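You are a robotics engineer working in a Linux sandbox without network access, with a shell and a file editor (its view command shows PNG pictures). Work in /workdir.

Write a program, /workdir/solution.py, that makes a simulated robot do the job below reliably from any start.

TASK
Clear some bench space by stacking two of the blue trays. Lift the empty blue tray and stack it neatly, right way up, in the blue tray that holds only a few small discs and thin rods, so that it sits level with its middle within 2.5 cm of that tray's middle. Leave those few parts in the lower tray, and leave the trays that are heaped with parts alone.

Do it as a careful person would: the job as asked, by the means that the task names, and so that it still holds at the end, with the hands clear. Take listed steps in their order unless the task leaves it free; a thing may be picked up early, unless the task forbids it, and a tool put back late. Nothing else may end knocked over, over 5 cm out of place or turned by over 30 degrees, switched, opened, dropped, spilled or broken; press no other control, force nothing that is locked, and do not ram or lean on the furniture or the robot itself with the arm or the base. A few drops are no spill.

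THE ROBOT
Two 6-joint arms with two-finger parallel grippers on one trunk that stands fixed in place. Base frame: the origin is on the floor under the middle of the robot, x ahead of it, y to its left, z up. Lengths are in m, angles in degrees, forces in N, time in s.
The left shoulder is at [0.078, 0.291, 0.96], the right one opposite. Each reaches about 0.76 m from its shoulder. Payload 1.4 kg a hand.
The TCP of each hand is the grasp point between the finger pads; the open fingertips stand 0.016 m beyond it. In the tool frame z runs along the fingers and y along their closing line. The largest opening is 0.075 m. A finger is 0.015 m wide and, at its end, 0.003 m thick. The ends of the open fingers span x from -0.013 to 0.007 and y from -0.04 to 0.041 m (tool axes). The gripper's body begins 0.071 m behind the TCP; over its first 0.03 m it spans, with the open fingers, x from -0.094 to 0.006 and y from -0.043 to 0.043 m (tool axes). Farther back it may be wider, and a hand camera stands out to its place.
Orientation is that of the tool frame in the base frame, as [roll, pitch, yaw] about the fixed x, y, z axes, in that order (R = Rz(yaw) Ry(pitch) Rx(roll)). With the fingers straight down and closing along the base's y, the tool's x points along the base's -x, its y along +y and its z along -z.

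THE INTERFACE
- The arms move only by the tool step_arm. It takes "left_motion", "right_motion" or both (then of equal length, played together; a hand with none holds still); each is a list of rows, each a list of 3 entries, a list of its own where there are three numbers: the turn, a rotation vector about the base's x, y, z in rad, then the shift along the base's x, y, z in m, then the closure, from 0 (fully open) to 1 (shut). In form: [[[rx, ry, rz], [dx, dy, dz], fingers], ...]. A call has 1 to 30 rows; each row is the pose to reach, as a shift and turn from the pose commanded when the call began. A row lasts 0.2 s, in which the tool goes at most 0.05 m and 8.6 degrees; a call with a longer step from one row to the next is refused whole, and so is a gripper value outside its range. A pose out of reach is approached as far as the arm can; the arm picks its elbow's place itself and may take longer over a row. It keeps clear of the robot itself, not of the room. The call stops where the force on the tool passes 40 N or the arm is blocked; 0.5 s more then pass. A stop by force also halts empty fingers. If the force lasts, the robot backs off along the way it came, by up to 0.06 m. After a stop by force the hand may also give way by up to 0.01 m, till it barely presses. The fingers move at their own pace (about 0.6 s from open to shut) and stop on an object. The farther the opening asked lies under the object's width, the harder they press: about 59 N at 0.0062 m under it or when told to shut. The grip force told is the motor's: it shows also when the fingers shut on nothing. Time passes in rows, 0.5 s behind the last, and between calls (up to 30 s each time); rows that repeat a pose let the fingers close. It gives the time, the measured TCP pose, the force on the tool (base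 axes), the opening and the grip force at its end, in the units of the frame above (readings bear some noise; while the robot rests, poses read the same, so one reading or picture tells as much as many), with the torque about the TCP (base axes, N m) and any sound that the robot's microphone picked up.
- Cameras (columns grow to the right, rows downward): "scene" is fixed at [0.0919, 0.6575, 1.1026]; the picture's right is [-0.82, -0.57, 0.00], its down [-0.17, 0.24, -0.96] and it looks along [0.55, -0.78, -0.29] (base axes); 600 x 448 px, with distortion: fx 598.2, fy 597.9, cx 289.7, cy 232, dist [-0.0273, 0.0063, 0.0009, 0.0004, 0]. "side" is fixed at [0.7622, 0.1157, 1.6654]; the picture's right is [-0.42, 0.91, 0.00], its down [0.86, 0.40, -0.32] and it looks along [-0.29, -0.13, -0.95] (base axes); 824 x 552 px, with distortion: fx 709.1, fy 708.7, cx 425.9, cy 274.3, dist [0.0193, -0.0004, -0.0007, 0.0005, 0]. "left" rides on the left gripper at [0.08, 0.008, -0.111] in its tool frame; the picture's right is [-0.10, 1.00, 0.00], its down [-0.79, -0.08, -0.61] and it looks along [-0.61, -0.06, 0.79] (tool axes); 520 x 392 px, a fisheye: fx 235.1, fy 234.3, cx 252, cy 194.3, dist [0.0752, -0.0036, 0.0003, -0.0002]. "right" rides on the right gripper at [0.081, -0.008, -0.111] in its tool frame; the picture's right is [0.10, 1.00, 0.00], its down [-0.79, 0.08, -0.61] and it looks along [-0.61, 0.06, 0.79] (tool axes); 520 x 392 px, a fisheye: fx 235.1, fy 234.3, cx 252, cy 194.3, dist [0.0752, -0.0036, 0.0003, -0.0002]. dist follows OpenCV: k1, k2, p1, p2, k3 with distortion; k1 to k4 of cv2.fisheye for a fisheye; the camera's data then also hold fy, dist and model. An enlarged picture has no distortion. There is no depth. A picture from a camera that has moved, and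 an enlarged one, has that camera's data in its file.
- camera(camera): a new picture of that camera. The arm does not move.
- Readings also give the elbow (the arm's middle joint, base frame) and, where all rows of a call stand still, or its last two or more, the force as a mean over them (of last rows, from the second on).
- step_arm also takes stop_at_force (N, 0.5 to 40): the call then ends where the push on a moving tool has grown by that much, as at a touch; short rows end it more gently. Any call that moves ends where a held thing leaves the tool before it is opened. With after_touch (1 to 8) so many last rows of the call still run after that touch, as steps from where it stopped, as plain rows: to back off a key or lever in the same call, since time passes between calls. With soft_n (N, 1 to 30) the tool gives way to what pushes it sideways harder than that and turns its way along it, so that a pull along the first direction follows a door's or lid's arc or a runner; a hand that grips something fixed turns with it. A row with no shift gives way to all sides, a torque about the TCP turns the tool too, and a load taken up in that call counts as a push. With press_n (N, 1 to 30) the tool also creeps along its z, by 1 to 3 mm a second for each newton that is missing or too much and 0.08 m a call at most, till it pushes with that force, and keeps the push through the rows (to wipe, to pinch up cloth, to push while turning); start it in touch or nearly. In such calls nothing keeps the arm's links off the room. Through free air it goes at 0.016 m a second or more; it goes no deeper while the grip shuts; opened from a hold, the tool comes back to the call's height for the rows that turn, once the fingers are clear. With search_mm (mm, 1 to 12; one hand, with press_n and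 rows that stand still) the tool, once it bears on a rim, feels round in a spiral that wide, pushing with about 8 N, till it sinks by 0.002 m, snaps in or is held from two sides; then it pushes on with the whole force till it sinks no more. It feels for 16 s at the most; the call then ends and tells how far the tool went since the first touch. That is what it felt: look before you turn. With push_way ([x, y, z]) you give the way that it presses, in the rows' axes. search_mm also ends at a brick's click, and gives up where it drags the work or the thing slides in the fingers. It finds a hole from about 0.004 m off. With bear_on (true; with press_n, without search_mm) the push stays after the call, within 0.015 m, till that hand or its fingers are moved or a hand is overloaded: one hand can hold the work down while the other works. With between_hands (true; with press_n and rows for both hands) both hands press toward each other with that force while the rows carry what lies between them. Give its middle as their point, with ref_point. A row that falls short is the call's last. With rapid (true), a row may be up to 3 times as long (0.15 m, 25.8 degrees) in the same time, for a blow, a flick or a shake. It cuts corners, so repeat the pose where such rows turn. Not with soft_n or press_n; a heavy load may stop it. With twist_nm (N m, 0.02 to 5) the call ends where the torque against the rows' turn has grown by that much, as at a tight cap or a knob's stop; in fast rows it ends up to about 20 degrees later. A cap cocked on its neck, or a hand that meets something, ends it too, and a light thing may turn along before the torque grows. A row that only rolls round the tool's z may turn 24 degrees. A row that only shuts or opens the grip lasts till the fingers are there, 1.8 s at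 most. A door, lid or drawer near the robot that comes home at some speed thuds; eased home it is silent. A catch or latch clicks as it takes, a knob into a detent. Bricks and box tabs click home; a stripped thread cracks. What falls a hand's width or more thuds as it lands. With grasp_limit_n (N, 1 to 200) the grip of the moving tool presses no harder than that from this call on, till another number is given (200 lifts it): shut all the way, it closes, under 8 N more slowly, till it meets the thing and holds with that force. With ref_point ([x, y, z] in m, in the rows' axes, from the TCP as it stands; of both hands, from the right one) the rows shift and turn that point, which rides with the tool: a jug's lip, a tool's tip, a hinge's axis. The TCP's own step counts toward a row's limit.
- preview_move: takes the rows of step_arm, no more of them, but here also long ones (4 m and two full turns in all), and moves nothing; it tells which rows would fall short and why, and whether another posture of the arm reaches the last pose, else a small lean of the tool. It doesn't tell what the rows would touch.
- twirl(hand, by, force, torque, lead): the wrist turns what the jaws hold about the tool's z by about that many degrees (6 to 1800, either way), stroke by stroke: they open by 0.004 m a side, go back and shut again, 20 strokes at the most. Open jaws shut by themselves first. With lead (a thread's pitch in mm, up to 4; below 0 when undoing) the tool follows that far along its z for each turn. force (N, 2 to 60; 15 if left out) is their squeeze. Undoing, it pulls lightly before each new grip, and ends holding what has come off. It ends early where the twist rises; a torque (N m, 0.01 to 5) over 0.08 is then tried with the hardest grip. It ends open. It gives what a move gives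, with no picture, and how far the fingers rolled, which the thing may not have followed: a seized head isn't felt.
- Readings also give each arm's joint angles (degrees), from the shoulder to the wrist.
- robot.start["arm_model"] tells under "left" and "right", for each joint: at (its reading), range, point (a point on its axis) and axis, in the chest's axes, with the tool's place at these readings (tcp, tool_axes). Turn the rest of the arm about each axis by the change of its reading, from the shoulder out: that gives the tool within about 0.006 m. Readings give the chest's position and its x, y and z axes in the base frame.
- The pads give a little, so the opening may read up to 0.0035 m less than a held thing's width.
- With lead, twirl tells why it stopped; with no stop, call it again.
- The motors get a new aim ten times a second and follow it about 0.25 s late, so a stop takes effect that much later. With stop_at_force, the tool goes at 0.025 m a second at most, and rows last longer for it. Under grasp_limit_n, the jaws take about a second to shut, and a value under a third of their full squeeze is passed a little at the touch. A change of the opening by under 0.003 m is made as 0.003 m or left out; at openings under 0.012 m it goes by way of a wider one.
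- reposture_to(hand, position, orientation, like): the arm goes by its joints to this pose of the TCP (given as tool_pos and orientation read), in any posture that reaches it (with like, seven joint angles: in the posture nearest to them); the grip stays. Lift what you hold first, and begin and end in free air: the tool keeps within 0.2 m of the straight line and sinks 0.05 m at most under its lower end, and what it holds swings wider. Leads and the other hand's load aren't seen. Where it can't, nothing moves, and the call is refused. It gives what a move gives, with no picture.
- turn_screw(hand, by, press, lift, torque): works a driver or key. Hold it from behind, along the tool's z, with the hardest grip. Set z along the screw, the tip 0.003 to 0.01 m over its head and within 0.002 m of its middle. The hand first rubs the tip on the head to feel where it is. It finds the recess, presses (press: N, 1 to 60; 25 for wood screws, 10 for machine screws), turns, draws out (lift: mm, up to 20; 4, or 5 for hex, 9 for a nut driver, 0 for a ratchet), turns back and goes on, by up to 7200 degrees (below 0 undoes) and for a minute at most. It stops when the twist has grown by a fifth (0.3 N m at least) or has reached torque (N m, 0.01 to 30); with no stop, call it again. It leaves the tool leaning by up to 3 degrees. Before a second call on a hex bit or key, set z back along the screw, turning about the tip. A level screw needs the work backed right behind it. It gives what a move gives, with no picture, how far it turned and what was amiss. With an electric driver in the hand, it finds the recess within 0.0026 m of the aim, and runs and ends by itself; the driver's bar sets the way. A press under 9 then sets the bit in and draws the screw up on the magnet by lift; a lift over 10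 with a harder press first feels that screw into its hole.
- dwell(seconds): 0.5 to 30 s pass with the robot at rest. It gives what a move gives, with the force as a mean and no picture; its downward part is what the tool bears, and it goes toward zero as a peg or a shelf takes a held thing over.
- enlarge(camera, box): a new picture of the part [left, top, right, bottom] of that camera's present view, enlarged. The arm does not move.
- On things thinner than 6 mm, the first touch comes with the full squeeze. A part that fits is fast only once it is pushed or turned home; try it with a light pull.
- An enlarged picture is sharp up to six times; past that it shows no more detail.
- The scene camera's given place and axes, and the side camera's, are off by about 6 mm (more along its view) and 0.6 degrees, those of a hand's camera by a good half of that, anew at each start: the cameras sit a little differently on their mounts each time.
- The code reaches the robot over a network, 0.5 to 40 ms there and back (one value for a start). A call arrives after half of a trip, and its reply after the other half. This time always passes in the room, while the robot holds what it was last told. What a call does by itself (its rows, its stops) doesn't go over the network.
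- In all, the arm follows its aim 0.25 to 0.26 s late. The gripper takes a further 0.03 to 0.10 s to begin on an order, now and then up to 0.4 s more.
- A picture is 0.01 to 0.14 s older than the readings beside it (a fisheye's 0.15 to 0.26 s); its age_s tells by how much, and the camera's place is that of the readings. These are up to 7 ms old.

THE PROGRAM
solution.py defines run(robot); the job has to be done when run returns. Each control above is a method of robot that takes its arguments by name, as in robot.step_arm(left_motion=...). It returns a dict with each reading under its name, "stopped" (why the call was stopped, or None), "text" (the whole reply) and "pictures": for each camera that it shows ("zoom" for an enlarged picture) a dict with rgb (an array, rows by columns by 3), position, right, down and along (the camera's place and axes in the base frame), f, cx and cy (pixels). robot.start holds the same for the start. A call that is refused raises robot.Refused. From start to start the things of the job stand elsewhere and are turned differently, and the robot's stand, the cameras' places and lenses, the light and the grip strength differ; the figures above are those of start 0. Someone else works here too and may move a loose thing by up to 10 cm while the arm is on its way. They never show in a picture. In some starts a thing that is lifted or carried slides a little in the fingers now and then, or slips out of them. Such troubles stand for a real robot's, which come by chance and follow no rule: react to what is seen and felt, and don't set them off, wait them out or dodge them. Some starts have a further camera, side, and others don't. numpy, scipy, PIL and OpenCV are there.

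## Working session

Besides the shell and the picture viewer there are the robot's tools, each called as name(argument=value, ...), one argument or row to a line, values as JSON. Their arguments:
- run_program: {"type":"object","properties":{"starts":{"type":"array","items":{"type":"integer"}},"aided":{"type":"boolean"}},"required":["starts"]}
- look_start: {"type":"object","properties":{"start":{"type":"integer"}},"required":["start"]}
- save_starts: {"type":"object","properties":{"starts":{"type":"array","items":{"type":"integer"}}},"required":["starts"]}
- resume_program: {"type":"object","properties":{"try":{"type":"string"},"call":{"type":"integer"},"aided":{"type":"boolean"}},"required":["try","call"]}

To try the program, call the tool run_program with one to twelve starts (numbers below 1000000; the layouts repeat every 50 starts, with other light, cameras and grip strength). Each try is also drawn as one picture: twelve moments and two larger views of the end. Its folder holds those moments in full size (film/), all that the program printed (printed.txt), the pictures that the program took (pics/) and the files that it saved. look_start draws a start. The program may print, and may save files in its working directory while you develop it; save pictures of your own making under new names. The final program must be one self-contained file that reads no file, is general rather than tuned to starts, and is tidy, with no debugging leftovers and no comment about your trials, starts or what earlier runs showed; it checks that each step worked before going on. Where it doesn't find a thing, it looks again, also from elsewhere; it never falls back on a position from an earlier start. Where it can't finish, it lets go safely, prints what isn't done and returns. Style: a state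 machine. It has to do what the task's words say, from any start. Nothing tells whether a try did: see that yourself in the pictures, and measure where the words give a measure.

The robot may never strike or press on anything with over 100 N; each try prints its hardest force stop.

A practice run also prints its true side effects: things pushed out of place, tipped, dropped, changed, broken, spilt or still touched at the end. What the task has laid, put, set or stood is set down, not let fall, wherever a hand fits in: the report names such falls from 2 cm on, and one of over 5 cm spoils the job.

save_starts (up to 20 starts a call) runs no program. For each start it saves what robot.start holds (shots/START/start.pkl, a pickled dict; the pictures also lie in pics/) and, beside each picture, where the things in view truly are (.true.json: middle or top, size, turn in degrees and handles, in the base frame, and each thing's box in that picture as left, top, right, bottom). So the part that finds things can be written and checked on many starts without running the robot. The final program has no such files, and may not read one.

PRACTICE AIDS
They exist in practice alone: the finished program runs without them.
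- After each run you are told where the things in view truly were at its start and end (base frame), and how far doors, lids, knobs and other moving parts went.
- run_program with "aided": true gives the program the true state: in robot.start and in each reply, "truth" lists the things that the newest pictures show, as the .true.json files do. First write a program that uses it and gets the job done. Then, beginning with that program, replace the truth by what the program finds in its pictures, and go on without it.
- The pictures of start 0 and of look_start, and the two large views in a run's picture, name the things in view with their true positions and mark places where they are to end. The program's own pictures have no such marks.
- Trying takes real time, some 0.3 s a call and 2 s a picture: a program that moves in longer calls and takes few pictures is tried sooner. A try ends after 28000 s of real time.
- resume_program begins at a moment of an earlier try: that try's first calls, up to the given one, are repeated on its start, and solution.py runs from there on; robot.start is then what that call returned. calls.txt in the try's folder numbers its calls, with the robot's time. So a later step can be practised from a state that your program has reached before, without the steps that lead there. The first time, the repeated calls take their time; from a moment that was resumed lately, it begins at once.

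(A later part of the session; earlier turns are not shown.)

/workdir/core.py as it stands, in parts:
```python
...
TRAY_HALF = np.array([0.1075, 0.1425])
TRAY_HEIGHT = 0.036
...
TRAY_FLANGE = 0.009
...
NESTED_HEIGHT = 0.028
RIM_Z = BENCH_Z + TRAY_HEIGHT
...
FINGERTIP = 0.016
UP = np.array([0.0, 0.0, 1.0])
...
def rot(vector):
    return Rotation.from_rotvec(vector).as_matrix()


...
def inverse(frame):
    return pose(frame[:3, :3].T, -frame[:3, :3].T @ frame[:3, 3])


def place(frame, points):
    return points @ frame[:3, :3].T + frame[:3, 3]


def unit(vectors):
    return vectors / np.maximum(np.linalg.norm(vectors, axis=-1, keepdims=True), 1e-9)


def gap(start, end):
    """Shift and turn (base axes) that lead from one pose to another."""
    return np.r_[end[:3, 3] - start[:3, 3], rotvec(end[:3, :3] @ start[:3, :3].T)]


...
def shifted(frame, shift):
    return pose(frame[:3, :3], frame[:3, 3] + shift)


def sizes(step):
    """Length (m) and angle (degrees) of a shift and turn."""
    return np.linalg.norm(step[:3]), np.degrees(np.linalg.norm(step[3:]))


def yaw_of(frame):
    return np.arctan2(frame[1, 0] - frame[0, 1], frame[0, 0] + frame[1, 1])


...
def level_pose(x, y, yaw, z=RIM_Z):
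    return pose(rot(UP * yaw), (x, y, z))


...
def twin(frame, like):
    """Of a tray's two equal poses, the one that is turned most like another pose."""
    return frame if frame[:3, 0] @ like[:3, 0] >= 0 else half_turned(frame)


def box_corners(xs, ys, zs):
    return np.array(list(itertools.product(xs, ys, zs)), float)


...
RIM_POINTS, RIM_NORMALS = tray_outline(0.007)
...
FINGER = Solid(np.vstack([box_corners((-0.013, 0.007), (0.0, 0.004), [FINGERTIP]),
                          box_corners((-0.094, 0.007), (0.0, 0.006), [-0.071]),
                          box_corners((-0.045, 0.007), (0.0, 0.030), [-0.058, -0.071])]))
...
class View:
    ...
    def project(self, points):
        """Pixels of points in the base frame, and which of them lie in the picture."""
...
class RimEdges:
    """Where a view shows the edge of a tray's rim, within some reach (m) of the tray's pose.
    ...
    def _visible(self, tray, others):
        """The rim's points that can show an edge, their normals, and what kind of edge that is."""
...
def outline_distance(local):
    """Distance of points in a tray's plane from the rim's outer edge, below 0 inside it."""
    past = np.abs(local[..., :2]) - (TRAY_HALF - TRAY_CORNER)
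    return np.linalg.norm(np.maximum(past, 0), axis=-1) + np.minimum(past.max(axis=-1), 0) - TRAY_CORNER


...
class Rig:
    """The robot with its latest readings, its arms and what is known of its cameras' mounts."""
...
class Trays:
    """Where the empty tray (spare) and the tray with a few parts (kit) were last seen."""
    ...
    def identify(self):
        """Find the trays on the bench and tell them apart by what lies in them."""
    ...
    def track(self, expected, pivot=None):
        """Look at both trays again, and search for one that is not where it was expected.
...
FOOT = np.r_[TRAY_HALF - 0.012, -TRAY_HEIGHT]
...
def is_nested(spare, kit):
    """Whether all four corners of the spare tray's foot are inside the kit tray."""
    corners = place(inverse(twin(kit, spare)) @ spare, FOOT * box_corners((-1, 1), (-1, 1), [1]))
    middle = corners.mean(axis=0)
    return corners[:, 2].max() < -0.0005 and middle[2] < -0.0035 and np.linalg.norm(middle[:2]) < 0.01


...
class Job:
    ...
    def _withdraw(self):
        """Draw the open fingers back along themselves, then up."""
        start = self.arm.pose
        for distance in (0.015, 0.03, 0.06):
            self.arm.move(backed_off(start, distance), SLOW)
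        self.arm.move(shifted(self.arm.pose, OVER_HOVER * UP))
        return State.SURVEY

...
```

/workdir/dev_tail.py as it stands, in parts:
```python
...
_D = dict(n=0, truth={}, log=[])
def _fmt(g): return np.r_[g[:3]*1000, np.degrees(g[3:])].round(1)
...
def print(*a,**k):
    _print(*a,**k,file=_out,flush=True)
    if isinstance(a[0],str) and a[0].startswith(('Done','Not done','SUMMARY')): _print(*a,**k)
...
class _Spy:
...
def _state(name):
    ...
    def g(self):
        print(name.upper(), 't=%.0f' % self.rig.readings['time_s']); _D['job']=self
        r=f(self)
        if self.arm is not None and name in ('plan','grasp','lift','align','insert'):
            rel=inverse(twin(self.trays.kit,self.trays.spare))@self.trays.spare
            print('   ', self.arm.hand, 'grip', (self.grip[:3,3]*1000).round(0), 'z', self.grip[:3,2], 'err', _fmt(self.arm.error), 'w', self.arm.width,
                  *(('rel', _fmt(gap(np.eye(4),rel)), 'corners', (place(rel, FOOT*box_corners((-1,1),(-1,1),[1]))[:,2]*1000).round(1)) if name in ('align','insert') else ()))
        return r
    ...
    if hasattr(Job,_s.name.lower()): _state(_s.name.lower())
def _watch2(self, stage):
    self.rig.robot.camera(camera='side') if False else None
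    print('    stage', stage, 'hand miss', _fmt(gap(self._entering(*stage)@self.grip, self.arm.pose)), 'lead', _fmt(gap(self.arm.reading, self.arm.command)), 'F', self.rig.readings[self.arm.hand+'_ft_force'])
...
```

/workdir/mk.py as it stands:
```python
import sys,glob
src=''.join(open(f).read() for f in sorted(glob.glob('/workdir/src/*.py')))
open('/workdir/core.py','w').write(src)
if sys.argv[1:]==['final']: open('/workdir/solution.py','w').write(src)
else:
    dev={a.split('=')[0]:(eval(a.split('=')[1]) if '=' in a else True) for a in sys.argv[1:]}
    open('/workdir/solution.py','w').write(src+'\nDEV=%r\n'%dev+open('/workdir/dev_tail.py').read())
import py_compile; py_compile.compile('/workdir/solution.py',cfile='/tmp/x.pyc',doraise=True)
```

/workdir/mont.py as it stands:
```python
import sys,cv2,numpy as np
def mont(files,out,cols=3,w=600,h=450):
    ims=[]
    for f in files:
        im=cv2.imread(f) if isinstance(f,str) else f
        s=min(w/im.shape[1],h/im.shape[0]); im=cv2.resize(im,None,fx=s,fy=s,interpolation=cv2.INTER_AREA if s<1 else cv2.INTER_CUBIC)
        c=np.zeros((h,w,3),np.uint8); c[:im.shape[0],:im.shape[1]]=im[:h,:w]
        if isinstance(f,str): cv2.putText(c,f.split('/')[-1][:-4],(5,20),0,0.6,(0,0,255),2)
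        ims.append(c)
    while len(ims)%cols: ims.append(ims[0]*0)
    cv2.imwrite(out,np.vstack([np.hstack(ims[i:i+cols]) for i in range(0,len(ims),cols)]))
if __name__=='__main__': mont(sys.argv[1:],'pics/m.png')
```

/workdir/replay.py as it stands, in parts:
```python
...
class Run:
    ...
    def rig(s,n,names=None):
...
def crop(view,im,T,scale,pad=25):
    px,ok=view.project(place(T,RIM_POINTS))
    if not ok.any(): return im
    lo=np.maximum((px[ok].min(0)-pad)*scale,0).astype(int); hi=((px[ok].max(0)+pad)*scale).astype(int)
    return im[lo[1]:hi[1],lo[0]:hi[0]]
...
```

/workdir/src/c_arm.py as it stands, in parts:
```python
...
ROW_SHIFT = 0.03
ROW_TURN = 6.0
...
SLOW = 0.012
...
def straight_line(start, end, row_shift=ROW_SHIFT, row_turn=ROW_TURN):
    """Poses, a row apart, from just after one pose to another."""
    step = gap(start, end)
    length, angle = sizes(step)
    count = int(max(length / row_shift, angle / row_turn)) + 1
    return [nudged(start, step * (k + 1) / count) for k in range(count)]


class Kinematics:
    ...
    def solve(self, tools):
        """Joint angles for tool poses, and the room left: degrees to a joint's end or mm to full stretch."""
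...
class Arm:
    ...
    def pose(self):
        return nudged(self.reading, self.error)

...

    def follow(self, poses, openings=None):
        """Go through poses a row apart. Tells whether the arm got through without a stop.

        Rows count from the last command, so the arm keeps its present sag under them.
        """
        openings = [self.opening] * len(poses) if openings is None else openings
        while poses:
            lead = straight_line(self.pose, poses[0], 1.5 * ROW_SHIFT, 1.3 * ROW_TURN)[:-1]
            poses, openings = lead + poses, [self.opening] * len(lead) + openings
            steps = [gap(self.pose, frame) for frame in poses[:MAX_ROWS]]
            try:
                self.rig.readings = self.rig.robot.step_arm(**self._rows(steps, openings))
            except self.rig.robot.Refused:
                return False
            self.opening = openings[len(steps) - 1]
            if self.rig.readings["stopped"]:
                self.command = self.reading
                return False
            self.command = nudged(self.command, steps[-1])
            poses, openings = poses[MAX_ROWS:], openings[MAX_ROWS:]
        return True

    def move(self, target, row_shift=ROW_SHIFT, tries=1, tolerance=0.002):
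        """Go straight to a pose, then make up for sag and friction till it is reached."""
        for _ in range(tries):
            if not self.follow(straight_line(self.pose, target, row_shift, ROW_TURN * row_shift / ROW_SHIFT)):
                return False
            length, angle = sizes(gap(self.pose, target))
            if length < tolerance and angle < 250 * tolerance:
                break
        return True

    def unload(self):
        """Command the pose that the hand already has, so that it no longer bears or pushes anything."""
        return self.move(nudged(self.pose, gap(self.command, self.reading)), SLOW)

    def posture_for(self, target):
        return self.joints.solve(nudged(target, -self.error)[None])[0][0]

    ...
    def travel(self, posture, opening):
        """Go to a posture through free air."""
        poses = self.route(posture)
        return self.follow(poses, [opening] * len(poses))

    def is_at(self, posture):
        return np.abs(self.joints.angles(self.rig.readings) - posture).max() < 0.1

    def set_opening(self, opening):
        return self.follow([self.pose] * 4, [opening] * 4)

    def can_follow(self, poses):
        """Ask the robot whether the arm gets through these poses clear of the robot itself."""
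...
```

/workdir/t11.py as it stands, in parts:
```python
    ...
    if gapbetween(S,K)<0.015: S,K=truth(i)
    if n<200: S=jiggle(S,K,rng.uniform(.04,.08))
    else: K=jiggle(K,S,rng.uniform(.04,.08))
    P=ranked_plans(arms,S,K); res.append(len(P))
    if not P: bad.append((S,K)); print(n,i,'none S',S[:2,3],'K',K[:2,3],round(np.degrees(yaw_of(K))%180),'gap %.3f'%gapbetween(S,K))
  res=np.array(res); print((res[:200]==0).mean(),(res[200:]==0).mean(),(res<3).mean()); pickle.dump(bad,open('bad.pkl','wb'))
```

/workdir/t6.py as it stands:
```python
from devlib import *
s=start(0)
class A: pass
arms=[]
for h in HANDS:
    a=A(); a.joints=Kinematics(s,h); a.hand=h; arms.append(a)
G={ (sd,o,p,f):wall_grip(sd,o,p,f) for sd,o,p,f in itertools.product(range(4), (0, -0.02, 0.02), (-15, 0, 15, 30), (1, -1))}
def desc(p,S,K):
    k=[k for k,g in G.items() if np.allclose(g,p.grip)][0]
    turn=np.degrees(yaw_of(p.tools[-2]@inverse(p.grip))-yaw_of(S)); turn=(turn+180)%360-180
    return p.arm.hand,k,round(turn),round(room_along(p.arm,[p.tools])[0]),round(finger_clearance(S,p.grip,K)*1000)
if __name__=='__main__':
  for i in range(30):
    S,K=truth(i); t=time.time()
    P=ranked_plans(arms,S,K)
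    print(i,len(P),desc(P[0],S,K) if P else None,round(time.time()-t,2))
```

```bash
cd /workdir && cat > zoom.py <<'E'
from replay import *
def upto(d,N,names=None):
    R=Run(d); rig=R.rig(1,names); T=Trays(rig); vs=[]
    tv=Rig.take_views
    def tk(self): vs[:]=tv(self); return vs
    Rig.take_views=tk
    for n,e in R.log.items():
        if n>N: break
        rig.robot.n=n
        T.identify() if e['what']=='identify' else T.track(*e['args'])
    Rig.take_views=tv
    return T,vs
def draw2(view,trays,s):
    im=cv2.resize(view.picture['rgb'][...,::-1].copy(),None,fx=s,fy=s,interpolation=cv2.INTER_CUBIC)
    for k,t in enumerate(trays):
        e=RimEdges(view,t,[o for j,o in enumerate(trays) if j!=k],0.003)
        for p in view.project(place(t,e._visible(t,[o for j,o in enumerate(trays) if j!=k])[0]))[0]: cv2.circle(im,tuple(np.int32((p+.5)*s)),2,(0,0,255),-1)
        if len(e.local):
            for p in e.pixels: cv2.circle(im,tuple(np.int32((p+.5)*s)),2,[(0,255,255),(0,255,0)][k],-1)
    return im
if __name__=='__main__':
    names=['scene','right','left'] if '-n' in sys.argv else None
    d,n=sys.argv[-1].split(':'); T,vs=upto(d,int(n),names)
    mont([crop(v,draw2(v,[T.spare,T.kit],5),T.kit,5,22) for v in vs],'pics/m.png',cols=2,w=900,h=600)
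E
python zoom.py -n 011_start10:10
```

```text
(no output)
```

View /workdir/pics/m.png

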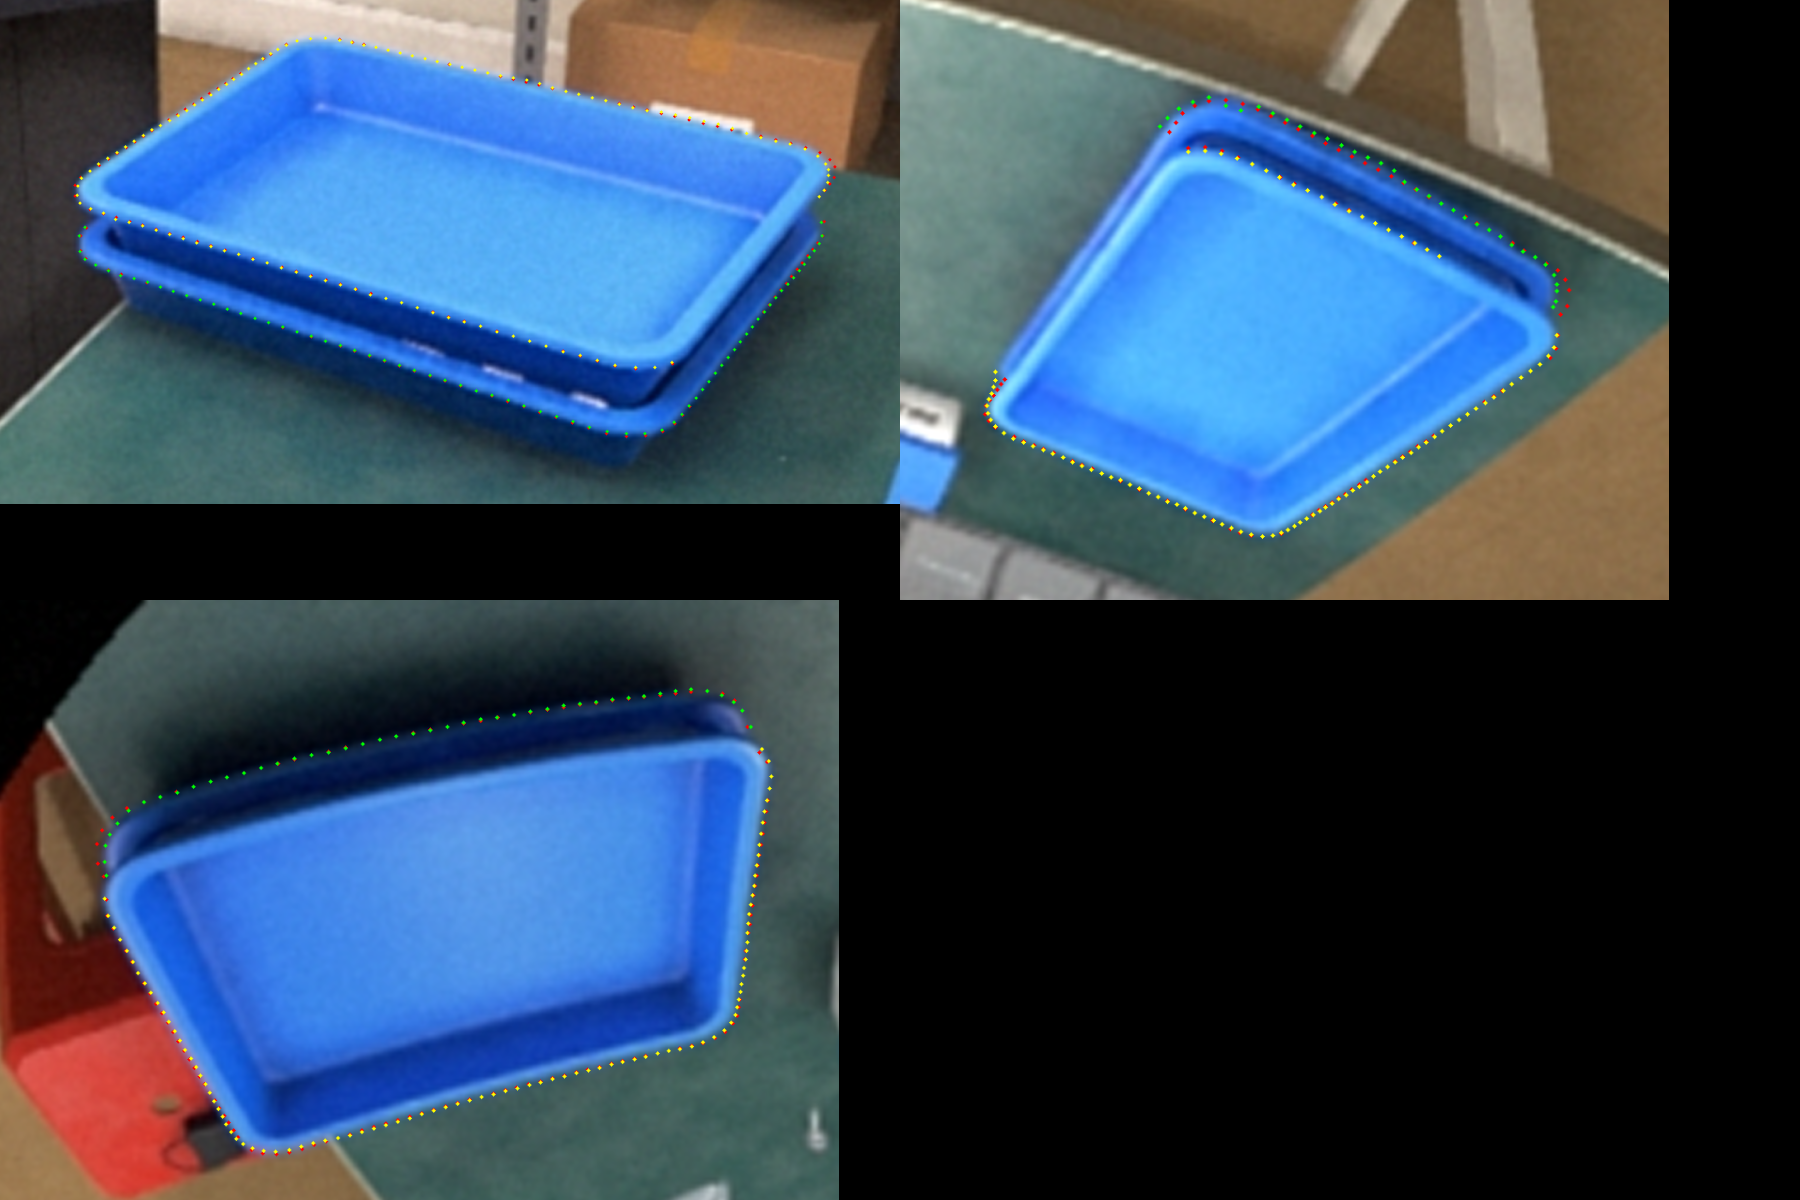

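```bash
cd /workdir && cat > nest.py <<'E'
from replay import *
names=['scene','right','left'] if '-n' in sys.argv else None
for d in [os.path.basename(p) for a in sys.argv[1:] if a[0]!='-' for p in sorted(glob.glob('runs/%s*'%a))]:
    R=Run(d)
    if names and 'side' not in R.names: continue
    rig=R.rig(1,names); T=Trays(rig); out=[]
    for n,e in R.log.items():
        rig.robot.n=n
        ok=T.identify() if e['what']=='identify' else T.track(*e['args'])
        if T.spare is None: continue
        rel=inverse(twin(T.kit,T.spare))@T.spare
        if np.hypot(*rel[:2,3])<0.03 and rel[2,3]<0.045:
            c=place(rel,FOOT*box_corners((-1,1),(-1,1),[1]))*1000; t=e['truth']['spare tray']
            out.append('#%d max %.1f mean %.1f xy %.1f [%.0f t%d]%s'%(n,c[:,2].max(),c[:,2].mean(),np.linalg.norm(c[:,:2].mean(0)),t['centre'][2]*1000,t['tilt'],'' if is_nested(T.spare,T.kit) else ' NO'))
    print(d,' | '.join(out))
E
(python nest.py 010 011 > /tmp/a.txt & python nest.py -n 010 011 > /tmp/b.txt; wait); cat /tmp/a.txt; echo; cat /tmp/b.txt
```

```text
010_start0 #12 max -2.4 mean -4.9 xy 0.3 [798 t1] | #13 max -4.0 mean -6.2 xy 0.1 [797 t1]
010_start1 #14 max -4.4 mean -6.7 xy 0.9 [798 t1] | #15 max -3.8 mean -7.2 xy 2.1 [797 t2]
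010_start13 #12 max -4.7 mean -6.6 xy 2.1 [797 t1] | #13 max -4.6 mean -6.4 xy 1.7 [797 t1]
011_start10 #9 max -4.5 mean -6.4 xy 2.9 [797 t1] | #10 max -5.6 mean -7.2 xy 2.2 [796 t1]
011_start11 #12 max -4.2 mean -6.6 xy 2.2 [797 t1] | #13 max -5.0 mean -7.4 xy 2.1 [797 t1]
011_start15 #10 max -1.9 mean -5.3 xy 2.3 [796 t1] | #13 max 2.1 mean -1.3 xy 6.1 [801 t2] NO | #15 max -3.0 mean -5.4 xy 1.8 [797 t1] | #16 max -3.3 mean -5.7 xy 1.4 [797 t1]
011_start16 #9 max -6.0 mean -6.9 xy 1.2 [797 t0] | #10 max -5.9 mean -6.6 xy 1.2 [797 t0]
011_start2 #9 max -4.6 mean -6.6 xy 2.5 [797 t1] | #10 max -2.5 mean -6.5 xy 2.9 [796 t2]
011_start7 #10 max -4.1 mean -5.2 xy 0.9 [797 t1] | #11 max -4.8 mean -5.4 xy 1.0 [797 t1]

010_start0 #12 max -3.7 mean -6.5 xy 2.2 [798 t1] | #13 max -4.1 mean -6.5 xy 0.2 [797 t1]
010_start1 #14 max -5.1 mean -6.9 xy 1.3 [798 t1] | #15 max -4.3 mean -7.6 xy 2.0 [797 t2]
010_start13 #12 max -5.3 mean -6.9 xy 2.5 [797 t1] | #13 max -5.2 mean -6.8 xy 2.4 [797 t1]
011_start10 #9 max -4.1 mean -6.4 xy 3.5 [797 t1] | #10 max -3.0 mean -6.0 xy 6.4 [796 t1]
011_start11 #12 max -4.3 mean -6.8 xy 2.1 [797 t1] | #13 max -5.0 mean -7.6 xy 2.5 [797 t1]
011_start15 #10 max -1.3 mean -5.0 xy 4.0 [796 t1] | #13 max 2.5 mean -1.2 xy 6.6 [801 t2] NO | #15 max -2.4 mean -5.3 xy 3.0 [797 t1] | #16 max -3.0 mean -5.8 xy 2.3 [797 t1]
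011_start16 #9 max -6.3 mean -7.2 xy 2.2 [797 t0] | #10 max -5.8 mean -6.4 xy 2.0 [797 t0]
011_start2 #9 max -5.1 mean -7.5 xy 1.4 [797 t1] | #10 max -2.2 mean -6.7 xy 3.0 [796 t2]
011_start7 #10 max -2.5 mean -4.2 xy 1.3 [797 t1] | #11 max -3.7 mean -4.7 xy 1.2 [797 t1]
```

```bash
cd /workdir && cp -r src src_v1 && cat > src/e_plan.py <<'E'


# ---------------------------------------------------------------------------------- planning

GRIP_LEAN = np.radians(32)
GRIP_DEPTH = 0.021
WALL_WIDTH = (0.006, 0.016)
FLANGE_WIDTH = 0.002
MOST_SWING = 9.0
GRIP_OPENING = 0.033
HOVER = 0.08
OVER_HOVER = 0.05
CARRY_HEIGHT = 0.075
LEAST_ROOM = 10
AMPLE_ROOM = 35

# The steps of a grasp: how far the tool is still short of the grip, and its opening.
GRASP_STEPS = [(0.04, GRIP_OPENING), (0.008, GRIP_OPENING), (0.0, 0.02)]

# The steps of setting one tray into the other: lean, press and depth, as in entering().
ENTRY_START = (1.0, -0.007, -0.012)
ENTRY_STEPS = [(1.0, -0.007, 0.008), (1.0, 0.003, 0.008), (0.6, 0.003, 0.008), (0.3, 0.003, 0.008),
               (0.0, 0.002, 0.010)]
ENTRY_LEAN = np.radians([3.0, 4.0, 0.0])
FOOT = np.r_[TRAY_HALF - 0.012, -TRAY_HEIGHT]

# A waystation is a place on the bench to which the tray goes first, or None.
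Plan = namedtuple("Plan", "arm grip tools waystation")


def wall_grip(side, offset, pitch, flip):
    """The tool's pose in a tray's frame when it pinches a wall, leaning under the flange."""
    outward = rot(UP * side * np.pi / 2)[:, 0]
    ahead = -np.sin(GRIP_LEAN) * outward - np.cos(GRIP_LEAN) * UP
    closing = np.cos(GRIP_LEAN) * outward - np.sin(GRIP_LEAN) * UP
    axes = np.column_stack([np.cross(flip * closing, ahead), flip * closing, ahead]) @ rot([0, -np.radians(pitch), 0])
    edge = (TRAY_HALF[side % 2] - TRAY_FLANGE) * outward + offset * np.cross(UP, outward)
    return pose(axes, edge + TRAY_FLANGE / 2 * closing + GRIP_DEPTH * ahead - FINGERTIP * axes[:, 2])


def backed_off(tool, distance):
    return shifted(tool, -distance * tool[:3, 2])


def raised(tray, height):
    """A tray lifted straight up till its lowest point is so high over the bench."""
    return shifted(tray, UP * (RIM_Z + height - place(tray, RIM_POINTS)[:, 2].min()))


def seat(kit):
    return shifted(kit, UP * NESTED_HEIGHT)


def turns_onto(tray, goal):
    """The two turns about the vertical that line a tray up with a goal, the smaller first."""
    turn = (yaw_of(goal) - yaw_of(tray) + np.pi / 2) % np.pi - np.pi / 2
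    return turn, turn - np.copysign(np.pi, turn)


def carry_poses(tray, goal, turn, shares):
    """Level poses at some shares of the way to over a goal. The turn is done before the end."""
    return [level_pose(*(tray[:2, 3] + part * (goal - tray)[:2, 3]), yaw_of(tray) + turn * min(1, part / 0.8),
                       RIM_Z + CARRY_HEIGHT) for part in shares]


def delivery(tray, goal, turn):
    """Some poses of a tray from carrying height to a goal."""
    poses = carry_poses(tray, goal, turn, np.linspace(0, 1, 6))
    return poses + [pose(poses[-1][:3, :3], goal[:3, 3])]


def entering(kit, corner, lean, press, depth):
    """The spare tray's pose with one corner of its foot at some depth in the kit tray.

    The tray leans down to that corner (signs of x and y) by a share of ENTRY_LEAN, and the corner
    is shifted by press towards the two walls that meet there.
    """
    foot = FOOT * (*corner, 1)
    axes = rot(lean * ENTRY_LEAN * (-corner[1], corner[0], 0))
    return kit @ pose(axes, (*(foot[:2] + press * corner), -depth)) @ pose(origin=-foot)


def is_nested(spare, kit):
    """Whether all four corners of the spare tray's foot are inside the kit tray."""
    corners = place(inverse(twin(kit, spare)) @ spare, FOOT * box_corners((-1, 1), (-1, 1), [1]))
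    middle = corners.mean(axis=0)
    return corners[:, 2].max() < 0 and middle[2] < -0.003 and np.linalg.norm(middle[:2]) < 0.012


def room_along(arm, paths):
    """For each path (tool poses), the least room that the arm has on it."""
    paths = np.array(paths)
    angles, room = arm.joints.solve(paths.reshape(-1, 4, 4))
    jumps = np.abs(np.diff(angles.reshape(len(paths), -1, 6), axis=1)).max(axis=(1, 2)) > 1.5
    return np.where(jumps, -np.inf, room.reshape(len(paths), -1).min(axis=1))


def finger_clearance(spare, grip, kit):
    """How far the open finger outside the spare tray's wall stays from the kit tray."""
    outer = np.sign(grip[:2, 1] @ grip[:2, 3])
    finger = np.vstack([np.linspace(a, b, 12) for a in FINGER.corners[:4] for b in FINGER.corners])
    points = np.vstack([finger + (0, opening / 2, -short) for short, opening in GRASP_STEPS]) * (1, outer, 1)
    local = place(inverse(kit) @ spare @ grip, points)
    return np.maximum(outline_distance(local), local[:, 2]).min()


def ranked_plans(arms, spare, kit, waystation=None):
    """The ways to bring the spare tray into the kit tray, or to a waystation, the safest first."""
    goal = seat(kit) if waystation is None else waystation
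    turns = turns_onto(spare, goal)[:2 if waystation is None else 1]
    choices = []
    for side, offset, pitch, flip in itertools.product(range(4), (0, -0.02, 0.02), (-15, 0, 15, 30), (1, -1)):
        grip = wall_grip(side, offset, pitch, flip)
        clearance = finger_clearance(spare, grip, kit)
        if clearance < -0.002:
            continue
        pick = [backed_off(spare @ grip, HOVER), spare @ grip]
        for turn in turns:
            tools = pick + [tray @ grip for tray in delivery(spare, goal, turn)]
            cost = (8 * (side % 2) + 600 * abs(offset) + pitch ** 2 / 100 + 4 * abs(turn)
                    + 1500 * max(0, 0.01 - clearance))
            choices.append((cost, grip, tools + [backed_off(tools[-1], HOVER)]))
    plans = []
    for arm in arms if choices else ():
        for (cost, grip, tools), room in zip(choices, room_along(arm, [tools for _, _, tools in choices])):
            if room > LEAST_ROOM:
                plans.append((cost - min(room, AMPLE_ROOM), Plan(arm, grip, tools, waystation)))
    return [plan for _, plan in sorted(plans, key=lambda item: item[0])]


def waystations(spare, kit):
    """Places close to the spare tray, on its line to the kit tray and clear of that, the nearest first."""
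    way = unit((kit - spare)[:2, 3])
    moves = itertools.product((0, 0.04, -0.04, 0.08, 0.12), (0, 0.3, -0.3, 0.6, -0.6))
    for shift, turn in sorted(moves, key=lambda move: np.hypot(move[0], 0.2 * move[1]))[1:]:
        station = level_pose(*(spare[:2, 3] + shift * way), yaw_of(spare) + turn)
        if outline_distance(place(inverse(kit) @ station, RIM_POINTS)).min() > 0.025:
            yield station


def all_plans(arms, spare, kit):
    """The best plans for one grip, then those for a waystation from which one grip will do."""
    yield from ranked_plans(arms, spare, kit)[:12]
    for station in waystations(spare, kit):
        if len(ranked_plans(arms, station, kit)) > 2:
            yield from ranked_plans(arms, spare, kit, station)[:4]
E
cat > src/f_job.py <<'E'


# ----------------------------------------------------------------------------- state machine

# Postures, the same for either arm, from which its camera sees the bench past the fingers.
LOOKOUTS = np.radians([(-5, -22, 92, 70, 82, -40), (-44, -11, 114, 72, 32, 93), (40, -25, 100, 72, 128, -15)])


class State(Enum):
    SURVEY = auto()
    CHOOSE = auto()
    APPROACH = auto()
    GRASP = auto()
    LIFT = auto()
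    CARRY = auto()
    ALIGN = auto()
    INSERT = auto()
    SET_ASIDE = auto()
    RELEASE = auto()
    GIVE_UP = auto()
    END = auto()


MOST_VISITS = {State.SURVEY: 16, State.GRASP: 9, State.CARRY: 24, State.ALIGN: 24, State.INSERT: 8}


class Job:
    """Each state is a method that acts, checks the result and returns the next state."""

    def __init__(self, robot):
        self.rig = Rig(robot)
        self.trays = Trays(self.rig)
        self.visits = Counter()
        self.lookout = 0
        self.plan = None
        self.arm = None
        self.grip = None
        self.aside = None
        self.corner = None

    def run(self):
        state = State.SURVEY
        while state is not State.END:
            self.visits[state] += 1
            if self.visits[state] > MOST_VISITS.get(state, np.inf):
                state = State.GIVE_UP
            state = getattr(self, state.name.lower())()

    @property
    def holding(self):
        return self.arm is not None and self.arm.opening == 0 and self.arm.width > FLANGE_WIDTH

    @property
    def has_slid(self):
        return sizes(gap(self.plan.grip, self.grip))[1] > MOST_SWING

    def survey(self):
        """With both hands up and clear, find the trays and see whether they are stacked."""
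        trays = self.trays
        posture = LOOKOUTS[self.lookout % len(LOOKOUTS)]
        for arm in self.rig.arms.values():
            if not arm.is_at(posture):
                arm.travel(posture, GRIP_OPENING)
        if not ((trays.spare is not None and trays.track(trays.spare)) or trays.identify()):
            self.lookout += 1
            return State.SURVEY
        if is_nested(trays.spare, trays.kit):
            print("Done: the empty tray sits level in the tray with the few parts.")
            return State.END
        return State.CHOOSE

    def choose(self):
        """Choose the hand and the grip."""
        for plan in all_plans(self.rig.arms.values(), self.trays.spare, self.trays.kit):
            route = plan.arm.route(plan.arm.posture_for(shifted(plan.tools[0], OVER_HOVER * UP)))
            if plan.arm.can_follow(route[::-3][::-1] + plan.tools):
                self.plan, self.arm, self.grip = plan, plan.arm, plan.grip
                return State.APPROACH
        return State.GIVE_UP

    def approach(self):
        """Bring the hand over the wall that it is to pinch."""
        hover = backed_off(self.trays.spare @ self.grip, HOVER)
        posture = self.arm.posture_for(shifted(hover, OVER_HOVER * UP))
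        arrived = self.arm.travel(posture, GRIP_OPENING) and self.arm.move(hover)
        return State.GRASP if arrived and self._still_there() else self._withdraw()

    def grasp(self):
        """Put the fingers round the wall step by step, see that they are, and shut them."""
        if not all(self._close_in(*step) for step in GRASP_STEPS):
            return self._withdraw()
        self.arm.set_opening(0.0)
        self.aside = self.trays.spare if self.plan.waystation is None else self.plan.waystation
        return State.LIFT if WALL_WIDTH[0] < self.arm.width < WALL_WIDTH[1] else State.RELEASE

    def lift(self):
        """Raise the tray, level, till all of it is at carrying height. If it slides, take it anew."""
        for _ in range(3):
            spare = self.trays.spare
            self.arm.move(level_pose(*spare[:2, 3], yaw_of(spare), RIM_Z + CARRY_HEIGHT) @ self.grip, SLOW, 2)
            if not self._watch() or (self.has_slid and self.visits[State.SET_ASIDE] < 2):
                break
            if place(self.trays.spare, RIM_POINTS)[:, 2].min() > RIM_Z + CARRY_HEIGHT - 0.012:
                return State.CARRY if self.plan.waystation is None else State.SET_ASIDE
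        return State.SET_ASIDE

    def carry(self):
        """Carry the tray one leg of the way to over the kit tray."""
        spare, kit = self.trays.spare, self.trays.kit
        turn = self._turn_within_reach()
        if turn is None:
            return State.SET_ASIDE
        length = np.linalg.norm((kit - spare)[:2, 3])
        legs = int(max(length / 0.2, abs(turn) / 0.8)) + 1
        rows = int(max(length / 0.02, abs(turn) / 0.06) / legs) + 1
        tools = [tray @ self.grip for tray in carry_poses(spare, kit, turn, np.arange(1, rows + 1) / rows / legs)]
        if self.arm.follow(tools):
            self.arm.move(tools[-1], SLOW)
        if not self._watch():
            return State.SET_ASIDE
        return State.ALIGN if self._over_kit() else State.CARRY

    def align(self):
        """Hold the tray just over the kit tray's rim, leaning down to a corner away from the hand."""
        away = np.abs(self.grip[:2, 3]).argmax()
        self.corner = np.full(2, (-1.0) ** self.visits[State.INSERT])
        self.corner[away] = -np.sign(self.grip[away, 3])
        self.arm.move(self._entering(*ENTRY_START) @ self.grip, SLOW, 3)
        if not self._watch():
            return State.SET_ASIDE
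        if not self._over_kit():
            return State.LIFT
        length, angle = sizes(gap(self._entering(*ENTRY_START), self.trays.spare))
        return State.INSERT if length < 0.005 and angle < 1.5 else State.ALIGN

    def insert(self):
        """Dip the low corner in, slide it up to the kit tray's walls, and let the rest down."""
        for step in ENTRY_STEPS:
            if not self.arm.move(self._entering(*step) @ self.grip, SLOW / 3, 3, 0.0015):
                break
        if not self._watch():
            return State.SET_ASIDE
        return State.RELEASE if is_nested(self.trays.spare, self.trays.kit) else State.ALIGN

    def set_aside(self):
        """Set the tray down where it was taken from, or at its waystation, to take it anew."""
        held = self.arm.pose @ inverse(self.grip)
        path = [pose((self.aside @ self.plan.grip)[:3, :3], (self.aside @ self.grip)[:3, 3])]
        if np.linalg.norm((held - self.aside)[:2, 3]) > 0.02 or self.plan.waystation is not None:
            path = [raised(tray, CARRY_HEIGHT) @ self.grip for tray in (held, self.aside)] + path
        for tool in path:
            if self.holding:
                self.arm.move(tool, SLOW, 3)
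                self.trays.spare = self.aside if tool is path[-1] else self.arm.pose @ inverse(self.grip)
        return State.RELEASE

    def release(self):
        """Let the tray's support take its weight, then open the fingers as they draw back."""
        arm = self.arm
        arm.unload()
        parts = np.minimum(np.arange(1, 8) / 5, 1)
        arm.follow([backed_off(arm.pose, 0.008 * part) for part in parts],
                   list(arm.width + (GRIP_OPENING - arm.width) * parts))
        return self._withdraw()

    def give_up(self):
        if self.holding:
            self.set_aside()
            self.release()
        print("Not done: the empty tray could not be seen to sit level in the tray with the few parts.")
        return State.END

    def _close_in(self, short, opening):
        """One step of a grasp. Tells whether the hand was seen to get there, with the trays in place."""
        for _ in range(3):
            target = backed_off(self.trays.spare @ self.grip, short)
            if not (self.arm.move(target, SLOW, 3, opening=opening) and self._still_there()):
                break
            length, angle = sizes(gap(self.arm.pose, backed_off(self.trays.spare @ self.grip, short)))
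            if length < 0.004 + short / 4 and angle < 3:
                return True
        return False

    def _withdraw(self):
        """Draw the open fingers back along themselves, then up."""
        start = self.arm.pose
        for distance in (0.015, 0.03, 0.06):
            self.arm.move(backed_off(start, distance), SLOW, opening=GRIP_OPENING)
        self.arm.move(shifted(self.arm.pose, OVER_HOVER * UP))
        return State.SURVEY

    def _still_there(self):
        """Look at the trays. Tells whether both stand where they stood."""
        before = self.trays.spare, self.trays.kit
        if not self.trays.track(self.trays.spare):
            return False
        steps = [sizes(gap(old, new)) for old, new in zip(before, (self.trays.spare, self.trays.kit))]
        return all(length < 0.012 and angle < 5 for length, angle in steps)

    def _watch(self):
        """Look at the trays and measure how the held one lies in the hand. Tells whether it is still held."""
        expected = self.arm.pose @ inverse(self.grip)
        if not self.holding or not self.trays.track(expected, self.arm.pose[:3, 3]):
            self.trays.spare = expected
            return False
        self.grip = inverse(self.trays.spare) @ self.arm.pose
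        return self.holding

    def _turn_within_reach(self):
        spare, goal = self.trays.spare, seat(self.trays.kit)
        turns = turns_onto(spare, goal)
        rooms = room_along(self.arm, [[tray @ self.grip for tray in delivery(spare, goal, turn)] for turn in turns])
        best = 0 if rooms[0] > min(rooms[1], LEAST_ROOM) else 1
        return turns[best] if rooms[best] > 0 else None

    def _over_kit(self):
        offset = gap(twin(self.trays.kit, self.trays.spare), self.trays.spare)
        return np.linalg.norm(offset[:2]) < 0.035 and abs(offset[5]) < 0.15

    def _entering(self, lean, press, depth):
        return entering(twin(self.trays.kit, self.trays.spare), self.corner, lean, press, depth)


def run(robot):
    Job(robot).run()
E
python - <<'E'
p='src/c_arm.py'
s=open(p).read()
old=s[s.index("    def move(self"):s.index("    def unload")]
new='''    def move(self, target, row_shift=ROW_SHIFT, tries=1, tolerance=0.002, opening=None):
        """Go straight to a pose, then make up for sag and friction till it is reached."""
        for _ in range(tries):
            poses = straight_line(self.pose, target, row_shift, ROW_TURN * row_shift / ROW_SHIFT)
            if not self.follow(poses, [self.opening if opening is None else opening] * len(poses)):
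                return False
            length, angle = sizes(gap(self.pose, target))
            if length < tolerance and angle < 250 * tolerance:
                break
        return True

'''
s=s.replace(old,new)
s=s.replace("    def follow(self, poses, openings=None):","    def follow(self, poses, openings=None):")
open(p,'w').write(s)
E
python t6.py; sed -i 's/rng.uniform(.04,.08)/rng.uniform(.05,.10)/g' t11.py
```

```text
0 23 ('left', (0, 0, 0, 1), 6, 30, 20) 0.36
1 10 ('right', (0, 0, 30, 1), 85, 30, 33) 0.36
2 25 ('left', (0, 0, 0, 1), 10, 36, 25) 0.37
3 11 ('left', (0, 0, -15, 1), -7, 40, 39) 0.36
4 7 ('left', (0, 0, 15, 1), -61, 31, 22) 0.36
5 18 ('right', (0, 0, 15, 1), 75, 38, 24) 0.36
6 31 ('left', (0, 0, -15, 1), 5, 34, 11) 0.37
7 17 ('left', (0, 0, 0, 1), -6, 39, 36) 0.37
8 30 ('right', (1, 0, 0, -1), 20, 55, 218) 0.37
9 26 ('left', (0, 0, 0, 1), 14, 42, 12) 0.37
10 20 ('left', (0, 0, 0, 1), -7, 42, 2) 0.36
11 21 ('right', (1, 0, 0, -1), 20, 48, 235) 0.36
12 24 ('right', (1, 0, 0, -1), 4, 41, 188) 0.34
13 2 ('left', (0, 0.02, 0, -1), 88, 19, 0) 0.31
14 15 ('left', (0, 0, 0, 1), -11, 40, 20) 0.37
15 11 ('left', (0, 0, 0, 1), -17, 38, 64) 0.36
16 23 ('left', (0, 0, 0, 1), -1, 34, 7) 0.37
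17 19 ('left', (0, 0, 0, 1), 0, 37, 36) 0.37
18 9 ('left', (0, 0, 15, 1), -28, 37, 69) 0.36
19 10 ('right', (1, 0, 0, -1), -1, 32, 186) 0.38
20 16 ('left', (0, 0, 15, 1), -11, 36, 21) 0.38
21 25 ('right', (1, 0, 0, -1), 15, 49, 129) 0.34
22 12 ('left', (0, 0, 0, 1), -33, 41, 15) 0.37
23 17 ('left', (0, 0, -15, 1), 3, 27, 37) 0.36
24 25 ('left', (0, 0, -15, 1), 32, 40, 16) 0.36
25 17 ('left', (0, 0, 0, 1), -13, 42, 2) 0.36
26 28 ('right', (1, 0, 0, -1), 24, 56, 242) 0.37
27 6 ('left', (0, 0, 15, 1), -57, 28, 48) 0.37
28 19 ('right', (1, 0, 0, -1), 21, 43, 204) 0.38
29 26 ('left', (0, 0, 0, 1), 7, 33, 26) 0.37
```

```bash
cd /workdir && python - <<'E'
p='src/f_job.py'
s=open(p).read()
old=s[s.index("    def set_aside"):s.index("    def release")]
new='''    def set_aside(self):
        """Set the tray down where it was taken from, or at its waystation, to take it anew.

        The hand comes down turned as it gripped, so a tray that has swung in it is laid level again.
        """
        held = self.arm.pose @ inverse(self.grip)
        offset = gap(held, self.aside)
        if np.linalg.norm(offset[:2]) > 0.02 or abs(offset[5]) > 0.1:
            for tray in (held, self.aside):
                if self.holding:
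                    self.arm.move(raised(tray, CARRY_HEIGHT) @ self.grip, SLOW)
                    self.trays.spare = self.arm.pose @ inverse(self.grip)
        if self.holding:
            self.arm.move(self.aside @ pose(self.plan.grip[:3, :3], self.grip[:3, 3]), SLOW, 3)
            self.trays.spare = self.aside
        return State.RELEASE

'''
s=s.replace(old,new)
s=s.replace("self.arm.move(backed_off(start, distance), SLOW, opening=GRIP_OPENING)","self.arm.move(backed_off(start, distance), SLOW)")
open(p,'w').write(s)
p='dev_tail.py'
s=open(p).read()
s=s.replace("name in ('plan','grasp','lift','align','insert')","name in ('choose','grasp','lift','carry','align','insert')")
s=s.replace("print('   ', self.arm.hand, 'grip',","print('   ', self.arm.hand, 'swing %.0f'%sizes(gap(self.plan.grip,self.grip))[1], 'via' if self.plan.waystation is not None else '', 'grip',")
s=s[:s.index("def _watch2")]+'''def _opt(k):
    v=DEV.get(k)
    return v.get(_D.get('start')) if isinstance(v,dict) else v
_ident=Trays.identify
def _identify(self):
    ok=_ident(self); _D['idn']=_D.get('idn',0)+1
    if _D['idn']<=(_opt('blind') or 0): self.spare=self.kit=None; return False
    return ok
Trays.identify=_identify
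_watch=Job._watch
def _watch_dev(self):
    _D['wn']=_D.get('wn',0)+1
    if _opt('drop')==_D['wn']:
        print('    FORCED DROP'); self.arm.set_opening(0.04); self.arm.set_opening(0.0)
    return _watch(self)
Job._watch=_watch_dev
_rp=ranked_plans
def ranked_plans(arms,spare,kit,waystation=None):
    _D['rp']=_D.get('rp',0)+1
    return [] if _opt('staging') and _D['rp']==1 else _rp(arms,spare,kit,waystation)
_ins=Job.insert
def _insert_dev(self):
    if _opt('badseat') and self.visits[State.INSERT]==1:
        print('    FORCED BAD SEAT'); dx,dy=_opt('badseat')
        self.arm.move(twin(self.trays.kit,self.trays.spare)@pose(origin=(dx,dy,0.033))@self.grip,SLOW,3); self._watch(); return State.RELEASE
    return _ins(self)
Job.insert=_insert_dev
_ent=Job._entering
def _entering_dev(self,*step):
    if DEV.get('stages') and step!=ENTRY_START and step!=ENTRY_STEPS[0]:
        keep=self.trays.spare,self.trays.kit,self.arm.error
        self.trays.track(self.arm.pose@inverse(self.grip),self.arm.pose[:3,3])
        rel=inverse(twin(self.trays.kit,self.trays.spare))@self.trays.spare
        print('      before',step,'corner',self.corner,(place(rel,np.array([FOOT*(*self.corner,1)]))[0]*1000-np.r_[FOOT[:2]*self.corner,0]*1000).round(1),'rel',_fmt(gap(np.eye(4),rel)))
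        self.trays.spare,self.trays.kit,self.arm.error=keep
    return _ent(self,*step)
Job._entering=_entering_dev
_run=run
def run(robot):
    import os,re
    _D['start']=DEV.get('bypos',{}).get(round(robot.start['left_tool_pos'][0],3))
    try: _run(_Spy(robot))
    finally:
        print('SUMMARY', ' '.join('%s:%d'%(k.name[:4],v) for k,v in _D['job'].visits.items()), 'fails', sum(not e['ok'] for e in _D['log']))
        _pickle.dump(dict(log=_D['log'], start={k:v for k,v in robot.start.items() if k not in ('pictures','truth')}), open('log.pkl','wb'))
'''
open(p,'w').write(s)
s=open('t11.py').read()
s=s.replace("    if not P: bad.append((S,K)); print(","    if not P: t=time.time(); Q=next(all_plans(arms,S,K),None); print('   via',None if Q is None else (Q.arm.hand,fmt(gap(S,Q.waystation))),'%.1fs'%(time.time()-t))\n    if not P: bad.append((S,K)); print(")
open('t11.py','w').write(s)
E
python -c "import devlib"; (python t11.py 1 > /tmp/a.txt & python t11.py 2 > /tmp/b.txt; wait); cat /tmp/a.txt /tmp/b.txt; python mk.py
```

```text
   via ('right', array([-19.4,  35. ,   0. ,   0. ,   0. ,   0. ])) 1.0s
15 15 none S [ 0.686 -0.153] K [0.47  0.237] 117 gap 0.202
   via ('right', array([-24.7,  31.5,   0. ,   0. ,   0. ,   0. ])) 1.0s
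57 27 none S [ 0.687 -0.127] K [0.438 0.192] 82 gap 0.124
   via ('right', array([-26.4,  30. ,   0. ,   0. ,   0. ,   0. ])) 1.0s
64 4 none S [ 0.694 -0.164] K [0.398 0.172] 90 gap 0.176
   via ('right', array([-19.5,  34.9,   0. ,   0. ,   0. ,   0. ])) 0.9s
75 15 none S [ 0.707 -0.114] K [0.501 0.252] 117 gap 0.180
   via ('right', array([-14.7,  37.2,   0. ,   0. ,   0. ,   0. ])) 0.9s
78 18 none S [ 0.645 -0.177] K [0.483 0.233] 114 gap 0.194
   via ('right', array([-25.5,  30.8,   0. ,   0. ,   0. ,   0. ])) 1.0s
117 27 none S [ 0.695 -0.127] K [0.426 0.198] 85 gap 0.136
   via ('right', array([-43.7,  67. ,   0. ,   0. ,   0. ,   0. ])) 3.8s
124 4 none S [ 0.657 -0.219] K [0.413 0.156] 77 gap 0.159
   via ('right', array([-20.2,  34.5,   0. ,   0. ,   0. ,   0. ])) 1.0s
147 27 none S [ 0.661 -0.163] K [0.451 0.196] 70 gap 0.124
   via ('right', array([ 25.2, -31. ,   0. ,   0. ,   0. ,   0. ])) 0.9s
154 4 none S [ 0.592 -0.065] K [0.413 0.155] 61 gap 0.014
   via ('right', array([-15.6,  36.8,   0. ,   0. ,   0. ,   0. ])) 1.0s
165 15 none S [ 0.652 -0.183] K [0.473 0.241] 108 gap 0.197
   via ('right', array([-26.5,  29.9,   0. ,   0. ,   0. ,   0. ])) 1.0s
184 4 none S [ 0.666 -0.158] K [0.405 0.137] 68 gap 0.119
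   via ('right', array([ 24.2, -31.9,   0. ,   0. ,   0. ,   0. ])) 0.8s
244 4 none S [ 0.613 -0.134] K [0.441 0.092] 68 gap 0.008
0.055 0.01 0.04666666666666667
   via ('right', array([-15.1,  37. ,   0. ,   0. ,   0. ,   0. ])) 0.9s
15 15 none S [ 0.641 -0.181] K [0.474 0.227] 118 gap 0.189
   via ('right', array([-20. ,  34.7,   0. ,   0. ,   0. ,  -0. ])) 1.0s
45 15 none S [ 0.699 -0.158] K [0.472 0.237] 110 gap 0.194
   via ('right', array([-24.2,  31.9,   0. ,   0. ,   0. ,   0. ])) 1.0s
57 27 none S [ 0.689 -0.14 ] K [0.447 0.179] 85 gap 0.121
   via ('right', array([-20.6,  34.3,   0. ,   0. ,   0. ,   0. ])) 1.0s
94 4 none S [ 0.621 -0.204] K [0.413 0.143] 72 gap 0.117
   via ('right', array([-21. ,  34.1,   0. ,   0. ,   0. ,   0. ])) 1.0s
117 27 none S [ 0.674 -0.176] K [0.439 0.206] 79 gap 0.167
   via ('right', array([-26.7,  29.8,   0. ,   0. ,   0. ,   0. ])) 0.9s
134 14 none S [ 0.686 -0.12 ] K [0.414 0.183] 126 gap 0.167
   via ('right', array([-30. ,  26.4,   0. ,   0. ,   0. ,   0. ])) 1.0s
145 25 none S [ 0.679 -0.163] K [0.415 0.069] 114 gap 0.098
   via ('right', array([-21.6,  33.7,   0. ,   0. ,   0. ,   0. ])) 0.9s
165 15 none S [ 0.697 -0.144] K [0.46  0.225] 112 gap 0.176
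   via ('right', array([-24.2,  31.8,   0. ,   0. ,   0. ,   0. ])) 1.0s
177 27 none S [ 0.673 -0.141] K [0.431 0.176] 75 gap 0.118
   via ('right', array([-24.4,  31.7,   0. ,   0. ,   0. ,  17.2])) 2.4s
184 4 none S [ 0.675 -0.192] K [0.417 0.143] 80 gap 0.141
0.05 0.0 0.04666666666666667
```

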